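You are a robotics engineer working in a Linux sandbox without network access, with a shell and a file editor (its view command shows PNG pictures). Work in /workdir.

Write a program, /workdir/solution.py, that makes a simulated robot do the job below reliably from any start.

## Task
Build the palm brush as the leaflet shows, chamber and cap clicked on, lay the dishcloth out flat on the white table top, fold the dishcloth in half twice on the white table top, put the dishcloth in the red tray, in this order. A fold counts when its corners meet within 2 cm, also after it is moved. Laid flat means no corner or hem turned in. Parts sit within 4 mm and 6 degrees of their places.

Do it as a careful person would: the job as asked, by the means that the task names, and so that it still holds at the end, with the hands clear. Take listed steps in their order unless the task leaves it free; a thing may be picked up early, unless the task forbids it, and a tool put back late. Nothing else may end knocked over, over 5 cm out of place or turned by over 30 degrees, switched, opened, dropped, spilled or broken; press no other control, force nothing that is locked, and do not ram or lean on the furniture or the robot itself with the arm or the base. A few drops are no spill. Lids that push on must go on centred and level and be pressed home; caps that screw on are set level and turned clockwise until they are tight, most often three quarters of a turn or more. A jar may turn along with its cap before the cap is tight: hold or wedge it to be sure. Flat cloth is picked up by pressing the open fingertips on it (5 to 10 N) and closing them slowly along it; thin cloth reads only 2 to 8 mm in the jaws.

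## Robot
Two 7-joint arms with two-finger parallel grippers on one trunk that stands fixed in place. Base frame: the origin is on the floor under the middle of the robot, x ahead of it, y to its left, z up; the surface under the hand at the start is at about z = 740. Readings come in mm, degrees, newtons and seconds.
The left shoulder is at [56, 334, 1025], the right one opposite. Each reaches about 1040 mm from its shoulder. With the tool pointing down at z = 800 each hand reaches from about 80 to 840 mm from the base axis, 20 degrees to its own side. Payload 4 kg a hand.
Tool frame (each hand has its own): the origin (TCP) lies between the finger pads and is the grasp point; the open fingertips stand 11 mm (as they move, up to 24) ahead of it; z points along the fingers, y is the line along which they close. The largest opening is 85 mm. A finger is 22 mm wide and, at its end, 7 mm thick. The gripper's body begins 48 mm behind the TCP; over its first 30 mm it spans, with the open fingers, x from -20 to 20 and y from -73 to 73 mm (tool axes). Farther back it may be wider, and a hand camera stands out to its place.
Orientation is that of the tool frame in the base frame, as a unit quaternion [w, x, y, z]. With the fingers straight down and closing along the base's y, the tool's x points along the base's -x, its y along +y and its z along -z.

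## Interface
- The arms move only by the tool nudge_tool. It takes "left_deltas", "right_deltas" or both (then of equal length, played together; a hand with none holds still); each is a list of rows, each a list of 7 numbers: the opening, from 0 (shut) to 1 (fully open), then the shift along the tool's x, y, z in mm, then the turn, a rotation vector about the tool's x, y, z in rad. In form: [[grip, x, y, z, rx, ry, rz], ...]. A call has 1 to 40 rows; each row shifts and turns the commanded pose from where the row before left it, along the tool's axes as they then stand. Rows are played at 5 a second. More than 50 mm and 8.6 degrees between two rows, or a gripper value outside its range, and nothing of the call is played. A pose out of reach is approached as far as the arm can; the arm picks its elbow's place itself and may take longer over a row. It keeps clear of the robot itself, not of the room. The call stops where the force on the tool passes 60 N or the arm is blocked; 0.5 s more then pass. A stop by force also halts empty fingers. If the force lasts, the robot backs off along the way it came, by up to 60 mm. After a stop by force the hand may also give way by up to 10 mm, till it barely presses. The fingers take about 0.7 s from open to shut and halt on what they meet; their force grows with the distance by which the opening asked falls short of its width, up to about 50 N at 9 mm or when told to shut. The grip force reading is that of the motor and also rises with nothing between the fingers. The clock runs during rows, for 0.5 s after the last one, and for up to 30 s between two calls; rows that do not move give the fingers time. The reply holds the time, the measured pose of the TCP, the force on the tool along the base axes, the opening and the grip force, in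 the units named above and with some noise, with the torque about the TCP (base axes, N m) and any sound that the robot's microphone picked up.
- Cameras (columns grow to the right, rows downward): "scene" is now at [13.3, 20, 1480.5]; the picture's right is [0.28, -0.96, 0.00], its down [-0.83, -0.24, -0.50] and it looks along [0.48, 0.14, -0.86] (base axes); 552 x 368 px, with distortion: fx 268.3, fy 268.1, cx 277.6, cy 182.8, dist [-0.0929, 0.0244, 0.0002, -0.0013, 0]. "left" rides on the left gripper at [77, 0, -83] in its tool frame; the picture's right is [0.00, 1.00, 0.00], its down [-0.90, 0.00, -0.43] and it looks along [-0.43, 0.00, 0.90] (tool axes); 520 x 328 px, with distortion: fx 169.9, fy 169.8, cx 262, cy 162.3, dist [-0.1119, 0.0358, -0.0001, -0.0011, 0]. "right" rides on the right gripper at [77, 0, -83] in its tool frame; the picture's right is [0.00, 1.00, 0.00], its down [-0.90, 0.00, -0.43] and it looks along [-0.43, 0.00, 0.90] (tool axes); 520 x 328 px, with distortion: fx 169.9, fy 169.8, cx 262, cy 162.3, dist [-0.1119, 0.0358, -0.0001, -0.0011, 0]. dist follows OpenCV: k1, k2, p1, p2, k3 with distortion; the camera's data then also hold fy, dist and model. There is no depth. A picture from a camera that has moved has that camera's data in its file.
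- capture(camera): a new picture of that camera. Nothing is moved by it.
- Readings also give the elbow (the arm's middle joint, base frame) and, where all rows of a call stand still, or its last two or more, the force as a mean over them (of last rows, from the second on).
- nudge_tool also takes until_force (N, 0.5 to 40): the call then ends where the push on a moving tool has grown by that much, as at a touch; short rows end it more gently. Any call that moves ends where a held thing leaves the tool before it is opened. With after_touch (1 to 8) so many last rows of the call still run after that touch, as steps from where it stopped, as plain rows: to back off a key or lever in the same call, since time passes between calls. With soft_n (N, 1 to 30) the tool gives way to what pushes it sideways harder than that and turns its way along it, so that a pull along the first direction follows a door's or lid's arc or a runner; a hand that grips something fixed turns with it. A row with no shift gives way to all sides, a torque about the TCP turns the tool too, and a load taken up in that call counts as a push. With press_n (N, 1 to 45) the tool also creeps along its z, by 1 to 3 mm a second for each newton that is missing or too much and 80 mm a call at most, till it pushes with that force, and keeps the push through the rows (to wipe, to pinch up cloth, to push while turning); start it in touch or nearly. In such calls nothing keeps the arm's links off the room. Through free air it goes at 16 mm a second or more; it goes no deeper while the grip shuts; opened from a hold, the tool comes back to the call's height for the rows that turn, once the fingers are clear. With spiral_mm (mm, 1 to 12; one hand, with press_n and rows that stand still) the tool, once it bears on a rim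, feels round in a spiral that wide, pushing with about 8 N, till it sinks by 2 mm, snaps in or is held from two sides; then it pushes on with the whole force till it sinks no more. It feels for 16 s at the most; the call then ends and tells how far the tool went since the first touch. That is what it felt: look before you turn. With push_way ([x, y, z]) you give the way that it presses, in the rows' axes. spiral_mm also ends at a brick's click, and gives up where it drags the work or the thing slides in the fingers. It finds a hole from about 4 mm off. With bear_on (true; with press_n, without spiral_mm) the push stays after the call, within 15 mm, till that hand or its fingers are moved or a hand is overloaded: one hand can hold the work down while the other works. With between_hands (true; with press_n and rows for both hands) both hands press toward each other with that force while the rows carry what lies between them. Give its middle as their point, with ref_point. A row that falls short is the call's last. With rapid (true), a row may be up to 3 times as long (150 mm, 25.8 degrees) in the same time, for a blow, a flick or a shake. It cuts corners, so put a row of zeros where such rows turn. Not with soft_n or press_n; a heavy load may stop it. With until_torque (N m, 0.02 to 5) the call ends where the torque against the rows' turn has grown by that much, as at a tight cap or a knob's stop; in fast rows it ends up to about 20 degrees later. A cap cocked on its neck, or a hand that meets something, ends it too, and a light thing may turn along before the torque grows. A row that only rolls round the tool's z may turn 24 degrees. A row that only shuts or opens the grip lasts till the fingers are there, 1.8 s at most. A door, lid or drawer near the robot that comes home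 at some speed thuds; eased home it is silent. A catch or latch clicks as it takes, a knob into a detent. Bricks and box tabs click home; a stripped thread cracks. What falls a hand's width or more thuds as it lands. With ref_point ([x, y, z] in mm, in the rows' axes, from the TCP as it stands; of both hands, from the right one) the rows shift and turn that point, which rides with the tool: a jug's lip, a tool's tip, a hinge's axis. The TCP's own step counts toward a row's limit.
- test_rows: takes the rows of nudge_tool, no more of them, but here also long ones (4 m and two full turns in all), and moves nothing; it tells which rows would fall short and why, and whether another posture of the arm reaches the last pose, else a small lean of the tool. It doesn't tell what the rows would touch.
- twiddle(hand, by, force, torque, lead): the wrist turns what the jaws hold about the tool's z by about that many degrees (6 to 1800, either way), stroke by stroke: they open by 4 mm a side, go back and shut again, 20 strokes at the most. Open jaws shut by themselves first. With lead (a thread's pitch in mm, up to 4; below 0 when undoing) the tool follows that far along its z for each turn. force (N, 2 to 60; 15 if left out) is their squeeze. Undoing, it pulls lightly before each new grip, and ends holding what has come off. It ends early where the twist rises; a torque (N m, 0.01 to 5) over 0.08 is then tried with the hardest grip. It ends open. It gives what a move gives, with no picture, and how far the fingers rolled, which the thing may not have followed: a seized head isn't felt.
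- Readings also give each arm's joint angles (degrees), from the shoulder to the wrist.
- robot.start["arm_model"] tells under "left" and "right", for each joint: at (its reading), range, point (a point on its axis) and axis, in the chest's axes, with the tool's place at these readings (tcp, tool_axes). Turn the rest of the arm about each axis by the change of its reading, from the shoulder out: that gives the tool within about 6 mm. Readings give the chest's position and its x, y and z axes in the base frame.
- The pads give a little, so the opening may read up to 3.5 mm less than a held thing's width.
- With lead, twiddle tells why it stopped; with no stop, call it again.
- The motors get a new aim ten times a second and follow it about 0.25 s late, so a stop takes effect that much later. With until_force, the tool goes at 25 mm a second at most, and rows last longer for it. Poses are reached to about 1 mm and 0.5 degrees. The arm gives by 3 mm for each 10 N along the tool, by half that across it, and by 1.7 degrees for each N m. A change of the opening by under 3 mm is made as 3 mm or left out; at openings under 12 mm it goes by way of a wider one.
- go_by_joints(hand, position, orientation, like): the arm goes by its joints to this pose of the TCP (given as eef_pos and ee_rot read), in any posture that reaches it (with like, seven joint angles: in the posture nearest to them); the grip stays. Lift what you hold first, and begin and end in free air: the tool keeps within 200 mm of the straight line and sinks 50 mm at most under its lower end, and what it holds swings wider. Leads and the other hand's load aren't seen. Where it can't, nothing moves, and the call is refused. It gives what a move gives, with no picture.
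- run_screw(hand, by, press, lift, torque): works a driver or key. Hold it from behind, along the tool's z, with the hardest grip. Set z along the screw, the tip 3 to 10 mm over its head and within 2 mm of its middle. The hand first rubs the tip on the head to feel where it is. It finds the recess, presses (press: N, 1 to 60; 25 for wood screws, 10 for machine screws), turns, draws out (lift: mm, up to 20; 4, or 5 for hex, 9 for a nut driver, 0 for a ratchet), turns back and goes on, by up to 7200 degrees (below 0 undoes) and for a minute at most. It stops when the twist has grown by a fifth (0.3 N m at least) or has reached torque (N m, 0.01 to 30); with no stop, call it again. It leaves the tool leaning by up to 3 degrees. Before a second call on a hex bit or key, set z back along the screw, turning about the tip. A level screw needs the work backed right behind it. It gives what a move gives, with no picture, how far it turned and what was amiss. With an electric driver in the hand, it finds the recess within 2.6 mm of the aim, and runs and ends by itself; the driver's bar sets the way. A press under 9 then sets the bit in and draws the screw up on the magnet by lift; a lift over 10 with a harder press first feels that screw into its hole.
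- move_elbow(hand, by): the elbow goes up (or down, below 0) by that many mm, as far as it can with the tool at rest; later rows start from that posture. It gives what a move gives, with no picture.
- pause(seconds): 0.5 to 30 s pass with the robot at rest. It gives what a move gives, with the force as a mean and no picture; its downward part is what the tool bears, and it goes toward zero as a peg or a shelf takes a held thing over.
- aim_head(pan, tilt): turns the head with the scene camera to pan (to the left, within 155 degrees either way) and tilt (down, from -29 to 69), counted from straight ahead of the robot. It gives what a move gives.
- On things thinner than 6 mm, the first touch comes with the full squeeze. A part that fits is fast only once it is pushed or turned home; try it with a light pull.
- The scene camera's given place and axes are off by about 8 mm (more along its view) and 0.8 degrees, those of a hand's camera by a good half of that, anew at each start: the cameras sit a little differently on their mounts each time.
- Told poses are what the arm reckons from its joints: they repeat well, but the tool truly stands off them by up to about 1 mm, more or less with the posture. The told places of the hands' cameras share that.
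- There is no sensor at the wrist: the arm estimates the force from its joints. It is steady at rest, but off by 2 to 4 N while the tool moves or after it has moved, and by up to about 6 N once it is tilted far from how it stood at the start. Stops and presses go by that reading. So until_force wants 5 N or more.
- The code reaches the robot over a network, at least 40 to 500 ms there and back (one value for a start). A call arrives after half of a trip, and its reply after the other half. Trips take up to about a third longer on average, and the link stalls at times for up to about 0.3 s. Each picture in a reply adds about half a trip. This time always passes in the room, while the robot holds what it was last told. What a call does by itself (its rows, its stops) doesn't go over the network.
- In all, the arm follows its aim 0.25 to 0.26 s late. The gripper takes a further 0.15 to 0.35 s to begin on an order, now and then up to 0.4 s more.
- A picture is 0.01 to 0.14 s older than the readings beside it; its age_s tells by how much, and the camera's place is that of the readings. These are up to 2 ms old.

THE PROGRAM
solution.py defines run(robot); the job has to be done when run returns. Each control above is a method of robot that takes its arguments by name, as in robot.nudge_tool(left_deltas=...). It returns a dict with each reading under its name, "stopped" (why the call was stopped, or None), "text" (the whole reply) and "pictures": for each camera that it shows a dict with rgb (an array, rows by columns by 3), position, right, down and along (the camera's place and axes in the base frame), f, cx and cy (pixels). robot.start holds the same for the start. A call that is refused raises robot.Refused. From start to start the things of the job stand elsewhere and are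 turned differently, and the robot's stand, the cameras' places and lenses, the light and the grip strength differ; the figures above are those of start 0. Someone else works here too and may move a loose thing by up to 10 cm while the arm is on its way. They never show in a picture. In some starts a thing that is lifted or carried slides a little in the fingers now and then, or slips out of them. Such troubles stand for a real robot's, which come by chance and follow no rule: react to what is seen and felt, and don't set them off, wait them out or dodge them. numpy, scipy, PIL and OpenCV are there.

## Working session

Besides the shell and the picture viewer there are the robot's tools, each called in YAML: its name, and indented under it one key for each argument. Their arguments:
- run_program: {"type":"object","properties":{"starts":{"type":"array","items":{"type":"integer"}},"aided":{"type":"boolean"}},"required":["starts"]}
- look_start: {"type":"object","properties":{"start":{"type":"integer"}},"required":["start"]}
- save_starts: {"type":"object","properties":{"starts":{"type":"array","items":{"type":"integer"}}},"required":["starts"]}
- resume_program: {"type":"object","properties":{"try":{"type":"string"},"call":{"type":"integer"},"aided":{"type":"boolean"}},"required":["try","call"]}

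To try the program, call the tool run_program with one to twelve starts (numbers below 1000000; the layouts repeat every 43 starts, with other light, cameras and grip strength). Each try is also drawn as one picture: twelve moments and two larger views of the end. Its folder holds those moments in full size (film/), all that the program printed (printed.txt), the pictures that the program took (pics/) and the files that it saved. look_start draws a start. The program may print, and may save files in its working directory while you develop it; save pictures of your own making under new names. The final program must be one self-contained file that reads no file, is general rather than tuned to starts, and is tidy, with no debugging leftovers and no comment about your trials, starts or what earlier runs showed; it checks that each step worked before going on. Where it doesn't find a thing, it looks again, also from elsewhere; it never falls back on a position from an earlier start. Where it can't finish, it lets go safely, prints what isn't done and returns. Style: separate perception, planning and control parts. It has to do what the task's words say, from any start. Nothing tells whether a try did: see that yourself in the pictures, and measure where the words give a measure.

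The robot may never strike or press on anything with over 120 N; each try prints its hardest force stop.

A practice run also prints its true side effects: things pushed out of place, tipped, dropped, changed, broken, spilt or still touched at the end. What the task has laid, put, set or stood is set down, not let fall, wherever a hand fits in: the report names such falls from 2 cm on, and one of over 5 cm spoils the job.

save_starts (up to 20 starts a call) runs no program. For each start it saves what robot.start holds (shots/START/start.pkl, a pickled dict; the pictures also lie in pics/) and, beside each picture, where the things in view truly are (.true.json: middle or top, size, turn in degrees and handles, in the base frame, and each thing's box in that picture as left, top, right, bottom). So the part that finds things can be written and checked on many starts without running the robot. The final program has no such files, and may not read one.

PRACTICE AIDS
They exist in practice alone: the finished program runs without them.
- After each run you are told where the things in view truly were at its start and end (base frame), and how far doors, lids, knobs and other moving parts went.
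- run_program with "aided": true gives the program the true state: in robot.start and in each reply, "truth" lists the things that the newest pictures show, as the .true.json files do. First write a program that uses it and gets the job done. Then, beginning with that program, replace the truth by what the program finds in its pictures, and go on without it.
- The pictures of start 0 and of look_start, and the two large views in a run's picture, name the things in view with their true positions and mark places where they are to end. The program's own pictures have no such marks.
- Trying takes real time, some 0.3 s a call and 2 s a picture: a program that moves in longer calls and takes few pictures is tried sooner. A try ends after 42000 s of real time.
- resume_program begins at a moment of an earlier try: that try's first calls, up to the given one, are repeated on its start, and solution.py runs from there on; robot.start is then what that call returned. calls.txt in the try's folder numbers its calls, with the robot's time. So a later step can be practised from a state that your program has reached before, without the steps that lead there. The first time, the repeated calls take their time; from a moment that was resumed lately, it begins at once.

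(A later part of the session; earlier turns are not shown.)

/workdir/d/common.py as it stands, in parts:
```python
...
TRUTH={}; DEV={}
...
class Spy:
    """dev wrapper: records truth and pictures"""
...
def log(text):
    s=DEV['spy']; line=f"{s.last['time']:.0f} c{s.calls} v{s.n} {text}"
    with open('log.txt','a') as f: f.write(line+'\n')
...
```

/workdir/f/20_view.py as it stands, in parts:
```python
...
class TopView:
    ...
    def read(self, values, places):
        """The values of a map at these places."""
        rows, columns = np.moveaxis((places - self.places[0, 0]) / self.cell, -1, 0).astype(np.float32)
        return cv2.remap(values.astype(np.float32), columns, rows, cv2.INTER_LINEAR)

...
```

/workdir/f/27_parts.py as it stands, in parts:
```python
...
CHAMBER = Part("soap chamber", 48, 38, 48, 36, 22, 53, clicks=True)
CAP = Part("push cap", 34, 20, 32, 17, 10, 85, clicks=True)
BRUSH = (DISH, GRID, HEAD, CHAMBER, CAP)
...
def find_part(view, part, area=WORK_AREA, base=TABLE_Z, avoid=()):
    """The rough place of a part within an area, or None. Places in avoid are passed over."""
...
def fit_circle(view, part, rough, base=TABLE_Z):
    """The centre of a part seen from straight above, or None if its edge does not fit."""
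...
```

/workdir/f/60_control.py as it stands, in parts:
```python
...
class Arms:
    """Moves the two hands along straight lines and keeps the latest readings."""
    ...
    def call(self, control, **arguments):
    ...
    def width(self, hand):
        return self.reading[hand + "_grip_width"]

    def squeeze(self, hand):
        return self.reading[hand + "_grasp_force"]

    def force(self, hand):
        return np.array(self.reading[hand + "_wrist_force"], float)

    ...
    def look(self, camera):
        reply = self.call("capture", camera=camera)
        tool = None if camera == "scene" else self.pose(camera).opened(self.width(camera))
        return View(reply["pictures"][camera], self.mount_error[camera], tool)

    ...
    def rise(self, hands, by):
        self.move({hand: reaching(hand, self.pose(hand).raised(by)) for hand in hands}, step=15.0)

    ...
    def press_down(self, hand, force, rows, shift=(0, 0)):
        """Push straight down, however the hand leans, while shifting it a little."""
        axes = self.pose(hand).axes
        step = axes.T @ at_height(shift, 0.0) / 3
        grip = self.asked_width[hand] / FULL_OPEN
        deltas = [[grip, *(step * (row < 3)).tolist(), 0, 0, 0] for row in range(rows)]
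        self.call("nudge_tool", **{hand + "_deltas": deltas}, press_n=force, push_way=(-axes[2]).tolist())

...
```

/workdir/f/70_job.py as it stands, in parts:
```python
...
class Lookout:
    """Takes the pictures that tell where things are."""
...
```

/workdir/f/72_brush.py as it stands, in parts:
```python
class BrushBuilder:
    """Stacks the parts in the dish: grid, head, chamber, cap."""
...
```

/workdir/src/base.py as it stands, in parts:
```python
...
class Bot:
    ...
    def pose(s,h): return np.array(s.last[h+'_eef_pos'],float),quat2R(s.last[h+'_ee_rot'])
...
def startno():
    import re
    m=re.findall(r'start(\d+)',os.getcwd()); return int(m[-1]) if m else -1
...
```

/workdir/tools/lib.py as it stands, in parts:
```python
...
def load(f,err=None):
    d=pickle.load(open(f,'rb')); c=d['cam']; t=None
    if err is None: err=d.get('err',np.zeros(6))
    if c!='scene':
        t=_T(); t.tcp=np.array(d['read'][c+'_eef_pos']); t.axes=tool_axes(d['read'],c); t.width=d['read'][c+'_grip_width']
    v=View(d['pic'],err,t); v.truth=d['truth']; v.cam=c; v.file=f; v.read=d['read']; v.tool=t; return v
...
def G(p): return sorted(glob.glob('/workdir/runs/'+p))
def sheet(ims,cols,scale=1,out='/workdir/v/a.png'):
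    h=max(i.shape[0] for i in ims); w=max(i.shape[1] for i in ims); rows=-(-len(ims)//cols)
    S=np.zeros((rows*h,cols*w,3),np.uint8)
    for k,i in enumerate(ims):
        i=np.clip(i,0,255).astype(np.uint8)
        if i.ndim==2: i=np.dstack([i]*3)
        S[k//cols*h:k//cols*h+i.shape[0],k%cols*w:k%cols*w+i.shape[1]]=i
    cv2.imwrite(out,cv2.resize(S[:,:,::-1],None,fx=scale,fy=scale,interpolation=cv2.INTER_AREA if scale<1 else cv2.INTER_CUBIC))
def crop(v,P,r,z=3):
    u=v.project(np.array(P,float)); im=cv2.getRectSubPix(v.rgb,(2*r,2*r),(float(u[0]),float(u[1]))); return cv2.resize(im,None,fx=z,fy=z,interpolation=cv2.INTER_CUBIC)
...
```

run_program:
  starts: [111,112,113,114]
  aided: true

```text
start 111: the program ran to its end; ended at 670 s after 358 calls; force stops 0; side effects: none; picture: runs/138_start111/film.png
truly, at the start (base frame, mm): drip dish middle [630.0, 39.0, 756.0], turned -74.0 degrees; drain grid middle [651.0, 238.0, 748.0], turned -43.0 degrees; bristle head middle [504.0, 67.0, 758.0], turned -111.0 degrees; soap chamber middle [547.0, 168.0, 759.0], turned -127.0 degrees; push cap middle [491.0, -38.0, 750.0], turned 128.0 degrees; dishcloth middle [565.0, -282.0, 761.0], its own corners [[509.0, -242.0, 741.0], [536.0, -344.0, 746.0], [640.0, -319.0, 741.0], [569.0, -166.0, 741.0]], 28% lying open; white table top top [610.0, 150.0, 740.0], turned 90.0 degrees; set tray top [336.0, 57.0, 744.0], turned -86.0 degrees; sandal soap middle [455.0, 315.0, 749.0], turned -81.0 degrees; rose soap middle [370.0, 315.0, 749.0], turned -95.0 degrees; sampler box right back ear middle [511.0, 414.0, 741.0], turned to 0.0 degrees (shut 90.0, open 0.0); sampler box right side middle [422.0, 414.0, 741.0], turned to -0.0 degrees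 (shut 90.0, open 0.0); red tray middle [336.0, 57.0, 754.0], turned -86.0 degrees; sampler box right lid wing middle [598.0, 425.0, 741.0], turned to 0.0 degrees (shut 90.0, open 0.0); sampler box right front ear middle [332.0, 414.0, 741.0], turned to -0.0 degrees (shut 90.0, open 0.0); brush leaflet middle [819.0, -118.0, 873.0], turned -97.0 degrees
truly, at the end (base frame, mm): drip dish middle [631.0, 40.0, 756.0], turned -74.0 degrees; bristle head middle [631.0, 39.0, 782.0], turned -91.0 degrees; soap chamber middle [631.0, 39.0, 812.0], turned -135.0 degrees; push cap middle [631.0, 39.0, 835.0], turned 128.0 degrees; dishcloth middle [374.0, -291.0, 743.0], its own corners [[468.0, -425.0, 741.0], [215.0, -271.0, 741.0], [212.0, -278.0, 745.0], [468.0, -414.0, 745.0]], 51% lying open; white table top top [610.0, 150.0, 740.0], turned 90.0 degrees; set tray top [336.0, 57.0, 744.0], turned -86.0 degrees; sampler box left side middle [422.0, 626.0, 741.0], turned to -0.0 degrees (shut 90.0, open 0.0); sampler box left front ear middle [332.0, 626.0, 741.0], turned to -0.0 degrees (shut 90.0, open 0.0); sampler box middle [422.0, 520.0, 741.0], turned -90.0 degrees; sampler box front wall middle [333.0, 520.0, 741.0], turned to -0.0 degrees (shut 90.0, open 0.0); neem soap middle [415.0, 725.0, 749.0], turned -88.0 degrees; sampler box wall top middle [305.0, 520.0, 741.0], turned to -0.0 degrees (shut 90.0, open 0.0); sampler box left back ear middle [511.0, 626.0, 741.0], turned to 0.0 degrees (shut 90.0, open 0.0); lemon soap middle [330.0, 725.0, 749.0], turned -102.0 degrees; sampler box inner wall middle [278.0, 520.0, 741.0], turned to -0.0 degrees (shut 90.0, open 0.0)
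truly, parts that move: sampler box right back ear turns from 90 (shut) to 0 (open) degrees: 0 at the start, 0 to 0 on the way, 0 at the end; sampler box right side turns from 90 (shut) to 0 (open) degrees: -0 at the start, -0 to -0 on the way, -0 at the end; sampler box right lid wing turns from 90 (shut) to 0 (open) degrees: 0 at the start, 0 to 0 on the way, 0 at the end; sampler box right front ear turns from 90 (shut) to 0 (open) degrees: -0 at the start, -0 to -0 on the way, -0 at the end; sampler box left side turns from 90 (shut) to 0 (open) degrees: -0 at the start, -0 to -0 on the way, -0 at the end; sampler box left front ear turns from 90 (shut) to 0 (open) degrees: -0 at the start, -0 to -0 on the way, -0 at the end; sampler box front wall turns from 90 (shut) to 0 (open) degrees: -0 at the start, -0 to -0 on the way, -0 at the end; sampler box wall top turns from 90 (shut) to 0 (open) degrees: -0 at the start, -0 to -0 on the way, -0 at the end

start 112: the program ran to its end; ended at 857 s after 505 calls; force stops 0; side effects: none; picture: runs/138_start112/film.png
truly, at the start (base frame, mm): drip dish middle [713.0, -61.0, 756.0], turned 73.0 degrees; drain grid middle [721.0, 154.0, 748.0], turned -48.0 degrees; bristle head middle [586.0, 106.0, 758.0], turned 47.0 degrees; soap chamber middle [686.0, 34.0, 759.0], turned 94.0 degrees; push cap middle [579.0, -6.0, 750.0], turned -152.0 degrees; dishcloth middle [640.0, -312.0, 758.0], its own corners [[597.0, -284.0, 741.0], [600.0, -374.0, 741.0], [710.0, -378.0, 741.0], [631.0, -215.0, 741.0]], 32% lying open; white table top top [660.0, 100.0, 740.0], turned 90.0 degrees; set tray top [408.0, -66.0, 744.0], turned -95.0 degrees; rose soap middle [420.0, 265.0, 749.0], turned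 -95.0 degrees; sandal soap middle [505.0, 265.0, 749.0], turned -81.0 degrees; red tray middle [408.0, -66.0, 754.0], turned -95.0 degrees; sampler box right front ear middle [382.0, 364.0, 741.0], turned to -0.0 degrees (shut 90.0, open 0.0); sampler box right side middle [472.0, 364.0, 741.0], turned to -0.0 degrees (shut 90.0, open 0.0); sampler box right back ear middle [561.0, 364.0, 741.0], turned to 0.0 degrees (shut 90.0, open 0.0); sampler box front wall middle [383.0, 470.0, 741.0], turned to -0.0 degrees (shut 90.0, open 0.0); sampler box middle [472.0, 470.0, 741.0], turned -90.0 degrees
truly, at the end (base frame, mm): drip dish middle [714.0, -62.0, 756.0], turned 73.0 degrees; bristle head middle [713.0, -60.0, 782.0], turned 29.0 degrees; soap chamber middle [713.0, -60.0, 812.0], turned 100.0 degrees; push cap middle [713.0, -60.0, 835.0], turned -161.0 degrees; dishcloth middle [611.0, -469.0, 766.0], its own corners [[704.0, -465.0, 751.0], [675.0, -474.0, 751.0], [694.0, -473.0, 751.0], [700.0, -469.0, 751.0]], 21% lying open; white table top top [660.0, 100.0, 740.0], turned 90.0 degrees; set tray top [654.0, -522.0, 754.0], turned -142.0 degrees; sampler box left front ear middle [382.0, 576.0, 741.0], turned to -0.0 degrees (shut 90.0, open 0.0); lemon soap middle [380.0, 675.0, 749.0], turned -102.0 degrees; neem soap middle [465.0, 675.0, 749.0], turned -88.0 degrees; sampler box left side middle [472.0, 576.0, 741.0], turned to -0.0 degrees (shut 90.0, open 0.0); sampler box front wall middle [383.0, 470.0, 741.0], turned to -0.0 degrees (shut 90.0, open 0.0); sampler box wall top middle [355.0, 470.0, 741.0], turned to -0.0 degrees (shut 90.0, open 0.0); sampler box inner wall middle [328.0, 470.0, 741.0], turned to -0.0 degrees (shut 90.0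, open 0.0); sampler box middle [472.0, 470.0, 741.0], turned -90.0 degrees; pumice middle [550.0, 675.0, 749.0], turned -74.0 degrees
truly, parts that move: sampler box right front ear turns from 90 (shut) to 0 (open) degrees: -0 at the start, -0 to -0 on the way, -0 at the end; sampler box right side turns from 90 (shut) to 0 (open) degrees: -0 at the start, -0 to -0 on the way, -0 at the end; sampler box right back ear turns from 90 (shut) to 0 (open) degrees: 0 at the start, 0 to 0 on the way, 0 at the end; sampler box front wall turns from 90 (shut) to 0 (open) degrees: -0 at the start, -0 to -0 on the way, -0 at the end; sampler box left front ear turns from 90 (shut) to 0 (open) degrees: -0 at the start, -0 to -0 on the way, -0 at the end; sampler box left side turns from 90 (shut) to 0 (open) degrees: -0 at the start, -0 to -0 on the way, -0 at the end; sampler box wall top turns from 90 (shut) to 0 (open) degrees: -0 at the start, -0 to -0 on the way, -0 at the end; sampler box inner wall turns from 90 (shut) to 0 (open) degrees: -0 at the start, -0 to -0 on the way, -0 at the end

start 113: the program ran to its end; ended at 581 s after 317 calls; force stops 0; side effects: dish cloth on the floor; picture: runs/138_start113/film.png
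truly, at the start (base frame, mm): drip dish middle [586.0, 307.0, 756.0], turned 157.0 degrees; drain grid middle [555.0, 148.0, 748.0], turned 34.0 degrees; bristle head middle [580.0, -83.0, 758.0], turned -71.0 degrees; soap chamber middle [673.0, -64.0, 759.0], turned 173.0 degrees; push cap middle [639.0, 84.0, 750.0], turned 35.0 degrees; dishcloth middle [572.0, -280.0, 760.0], its own corners [[528.0, -221.0, 741.0], [527.0, -333.0, 741.0], [617.0, -345.0, 741.0], [595.0, -170.0, 741.0]], 29% lying open; white table top top [610.0, 150.0, 740.0], turned 90.0 degrees; set tray top [370.0, 0.0, 744.0], turned -69.0 degrees; sandal soap middle [455.0, 315.0, 749.0], turned -81.0 degrees; rose soap middle [370.0, 315.0, 749.0], turned -95.0 degrees; red tray middle [370.0, 0.0, 754.0], turned -69.0 degrees; sampler box right side middle [422.0, 414.0, 741.0], turned to -0.0 degrees (shut 90.0, open 0.0); sampler box right front ear middle [332.0, 414.0, 741.0], turned to -0.0 degrees (shut 90.0, open 0.0); sampler box right back ear middle [511.0, 414.0, 741.0], turned to 0.0 degrees (shut 90.0, open 0.0); sampler box right lid wing middle [598.0, 425.0, 741.0], turned to 0.0 degrees (shut 90.0, open 0.0)
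truly, at the end (base frame, mm): drip dish middle [587.0, 307.0, 756.0], turned 157.0 degrees; bristle head middle [588.0, 307.0, 782.0], turned -53.0 degrees; soap chamber middle [588.0, 307.0, 812.0], turned -170.0 degrees; push cap middle [588.0, 307.0, 835.0], turned 57.0 degrees; dishcloth middle [252.0, -164.0, 9.0], its own corners [[225.0, -92.0, 19.0], [351.0, -78.0, 2.0], [267.0, -106.0, 15.0], [277.0, -129.0, 16.0]], 26% lying open; white table top top [610.0, 150.0, 740.0], turned 90.0 degrees; set tray top [369.0, 3.0, 744.0], turned -69.0 degrees; sampler box middle [422.0, 520.0, 741.0], turned -90.0 degrees; sampler box front wall middle [333.0, 520.0, 741.0], turned to -0.0 degrees (shut 90.0, open 0.0); sampler box left side middle [422.0, 626.0, 741.0], turned to -0.0 degrees (shut 90.0, open 0.0); sampler box left front ear middle [332.0, 626.0, 741.0], turned to -0.0 degrees (shut 90.0, open 0.0); sampler box wall top middle [305.0, 520.0, 741.0], turned to -0.0 degrees (shut 90.0, open 0.0); sampler box inner wall middle [277.0, 520.0, 741.0], turned to -0.0 degrees (shut 90.0, open 0.0); sampler box back wall middle [511.0, 520.0, 741.0], turned to -0.0 degrees (shut 90.0, open 0.0); sweeper cover middle [580.0, -680.0, 757.0], turned -90.0 degrees; sampler box left back ear middle [511.0, 626.0, 741.0], turned to 0.0 degrees (shut 90.0, open 0.0)
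truly, parts that move: sampler box right side turns from 90 (shut) to 0 (open) degrees: -0 at the start, -0 to -0 on the way, -0 at the end; sampler box right front ear turns from 90 (shut) to 0 (open) degrees: -0 at the start, -0 to -0 on the way, -0 at the end; sampler box right back ear turns from 90 (shut) to 0 (open) degrees: 0 at the start, 0 to 0 on the way, 0 at the end; sampler box right lid wing turns from 90 (shut) to 0 (open) degrees: 0 at the start, 0 to 0 on the way, 0 at the end; sampler box left side turns from 90 (shut) to 0 (open) degrees: -0 at the start, -0 to -0 on the way, -0 at the end; sampler box left front ear turns from 90 (shut) to 0 (open) degrees: -0 at the start, -0 to -0 on the way, -0 at the end; sampler box front wall turns from 90 (shut) to 0 (open) degrees: -0 at the start, -0 to -0 on the way, -0 at the end; sampler box wall top turns from 90 (shut) to 0 (open) degrees: -0 at the start, -0 to -0 on the way, -0 at the end

start 114: the program ran to its end; ended at 218 s after 130 calls; force stops 0; side effects: none; picture: runs/138_start114/film.png
truly, at the start (base frame, mm): drip dish middle [637.0, -67.0, 756.0], turned 14.0 degrees; drain grid middle [523.0, 165.0, 748.0], turned 19.0 degrees; bristle head middle [608.0, 277.0, 758.0], turned -106.0 degrees; soap chamber middle [610.0, 161.0, 759.0], turned -139.0 degrees; push cap middle [601.0, 68.0, 750.0], turned 54.0 degrees; dishcloth middle [580.0, -323.0, 759.0], its own corners [[555.0, -284.0, 741.0], [541.0, -373.0, 741.0], [669.0, -435.0, 742.0], [643.0, -210.0, 741.0]], 33% lying open; white table top top [610.0, 150.0, 740.0], turned 90.0 degrees; set tray top [337.0, 40.0, 744.0], turned -95.0 degrees; sandal soap middle [455.0, 315.0, 749.0],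 turned -81.0 degrees; rose soap middle [370.0, 315.0, 749.0], turned -95.0 degrees; sampler box right back ear middle [511.0, 414.0, 741.0], turned to 0.0 degrees (shut 90.0, open 0.0); sampler box right side middle [422.0, 414.0, 741.0], turned to -0.0 degrees (shut 90.0, open 0.0); sampler box right lid wing middle [598.0, 425.0, 741.0], turned to 0.0 degrees (shut 90.0, open 0.0); sampler box right front ear middle [332.0, 414.0, 741.0], turned to -0.0 degrees (shut 90.0, open 0.0); red tray middle [337.0, 40.0, 754.0], turned -95.0 degrees; sampler box back wall middle [511.0, 520.0, 741.0], turned to -0.0 degrees (shut 90.0, open 0.0)
truly, at the end (base frame, mm): drip dish middle [638.0, -68.0, 756.0], turned 14.0 degrees; bristle head middle [640.0, -69.0, 782.0], turned -142.0 degrees; soap chamber middle [640.0, -69.0, 812.0], turned -161.0 degrees; push cap middle [638.0, -67.0, 839.0], turned 45.0 degrees; dishcloth middle [580.0, -323.0, 759.0], its own corners [[555.0, -284.0, 741.0], [541.0, -373.0, 741.0], [669.0, -435.0, 742.0], [643.0, -210.0, 741.0]], 33% lying open; white table top top [610.0, 150.0, 740.0], turned 90.0 degrees; set tray top [337.0, 40.0, 744.0], turned -95.0 degrees; sampler box left side middle [422.0, 626.0, 741.0], turned to -0.0 degrees (shut 90.0, open 0.0); sampler box left front ear middle [332.0, 626.0, 741.0], turned to -0.0 degrees (shut 90.0, open 0.0); sampler box middle [422.0, 520.0, 741.0], turned -90.0 degrees; sampler box front wall middle [333.0, 520.0, 741.0], turned to -0.0 degrees (shut 90.0, open 0.0); neem soap middle [415.0, 725.0, 749.0], turned -88.0 degrees; sampler box wall top middle [305.0, 520.0, 741.0], turned to -0.0 degrees (shut 90.0, open 0.0); lemon soap middle [330.0, 725.0, 749.0], turned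 -102.0 degrees; sampler box left back ear middle [511.0, 626.0, 741.0], turned to 0.0 degrees (shut 90.0, open 0.0); sampler box inner wall middle [277.0, 520.0, 741.0], turned to -0.0 degrees (shut 90.0, open 0.0)
truly, parts that move: sampler box right back ear turns from 90 (shut) to 0 (open) degrees: 0 at the start, 0 to 0 on the way, 0 at the end; sampler box right side turns from 90 (shut) to 0 (open) degrees: -0 at the start, -0 to -0 on the way, -0 at the end; sampler box right lid wing turns from 90 (shut) to 0 (open) degrees: 0 at the start, 0 to 0 on the way, 0 at the end; sampler box right front ear turns from 90 (shut) to 0 (open) degrees: -0 at the start, -0 to -0 on the way, -0 at the end; sampler box back wall turns from 90 (shut) to 0 (open) degrees: -0 at the start, -0 to -0 on the way, -0 at the end; sampler box left side turns from 90 (shut) to 0 (open) degrees: -0 at the start, -0 to -0 on the way, -0 at the end; sampler box left front ear turns from 90 (shut) to 0 (open) degrees: -0 at the start, -0 to -0 on the way, -0 at the end; sampler box front wall turns from 90 (shut) to 0 (open) degrees: -0 at the start, -0 to -0 on the way, -0 at the end
```

```bash
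cd /workdir && tools/sm 138
```

```text
138_start111 665s B1.4/835 c150:0.28>sp d c158:0.58>sp c175:0.99>sm c188:0.99>sq c191:0.99>F1 [c200 INJECT 3 ['left']] c210:g12>F2 [c211 ! ['left hand out of reach, approached as far as the arm can: row 11 (] [c211 dishcloth: a move ended early (out of reach)] [c213 ! ['left hand out of reach, approached as far as the arm can: row 1 (r] c216:g12>F2 [c217 ! ['stopped in row 11 (left hand): the arm was blocked (arm near the o] [c217 dishcloth: a move ended early (stopped in row 11 (left hand): the arm ] c222:g12>F2 [c223 ! ['stopped in row 11 (left hand): the arm was blocked (arm near the o] [c223 dishcloth: a move ended early (stopped in row 11 (left hand): the arm ] c228:g12>F2 [c229 ! ['stopped in row 12 (left hand): the arm was blocked (arm near the o] [c229 dishcloth: a move ended early (stopped in row 12 (left hand): the arm ] c234:g12>F2 [c235 ! ['stopped in row 11 (left hand): the arm was blocked (a 
138_start112 852s B2.2/835 c142:0.36>sp d c149:0.59>sp d c156:0.64>sp c172:0.98>sm c185:0.99>sq d c192:1.0>F1 c209:g6>F2 c217:g7>F2 c224:g7>F2 c249:S11>t c256:S7>t c263:S7>T c270:S10>T [c284 INJECT 0] [c286 dishcloth: injected] c294:S13>fetch c312:0.22>sp d [c315 ! ['stopped in row 23 (left hand): the arm was blocked (hand on someth] c319:0.21>sp [c319 dishcloth: the left hand cannot reach there] [c330 dishcloth: the cloth is not wholly in view] [c343 dishcloth: the cloth is not wholly in view] [c356 dishcloth: the cloth is not wholly in view] [c369 dishcloth: the cloth is not wholly in view] [c382 dishcloth: the cloth is not wholly in view] [c395 dishcloth: the cloth is not wholly in view] [c408 dishcloth: the cloth is not wholly in view] [c421 dishcloth: the cloth is not wholly in view] [c435 dishcloth: the cloth is not wholly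 in view] [c449 dishcloth: the cloth is not wholly in view] [c462 dishcloth: t 
138_start113 576s [c58 fit the bristle head: the bristle head slipped out of the fingers] B1.0/835 c166:0.34>sp d c173:0.55>sp c191:0.99>sm c204:1.0>sq d c211:0.99>F1 c227:g8>F2 c234:g10>F2 c241:g11>F2 c267:S26>t c274:S15>t c281:S17>T c288:S21>T [c298 INJECT 1 ['left']] [c302 dishcloth: a hand holds too little of the cloth] [c305 ! ['left hand out of reach, approached as far as the arm can: row 19 (] [c305 let go of the dishcloth: a move ended early (out of reach)] [c306 ! ['left hand out of reach, approached as far as the arm can: row 1 (r] [c308 ! ['left hand out of reach, approached as far as the arm can: row 1 (r] [c309 ! ['left hand out of reach, approached as far as the arm can: row 2 (r] [c309 let go of the dishcloth: a move ended early (out of reach)] [c310 ! ['left hand out of reach, approached as far as the arm can: row 1 (r] [c312 ! ['left hand out of reach, approached as far as the arm can: ro 
138_start114 214s [c111 fit the push cap: the push cap did not go in] [c117 fit the push cap: the push cap is not where it was seen] [c121 fit the push cap: the push cap is not where it was seen] [c125 fit the push cap: the push cap is not where it was seen] [c129 fit the push cap: the push cap is not where it was seen] [c129 Giving up: could not fit the push cap. Not done: build the palm brush,] 
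```

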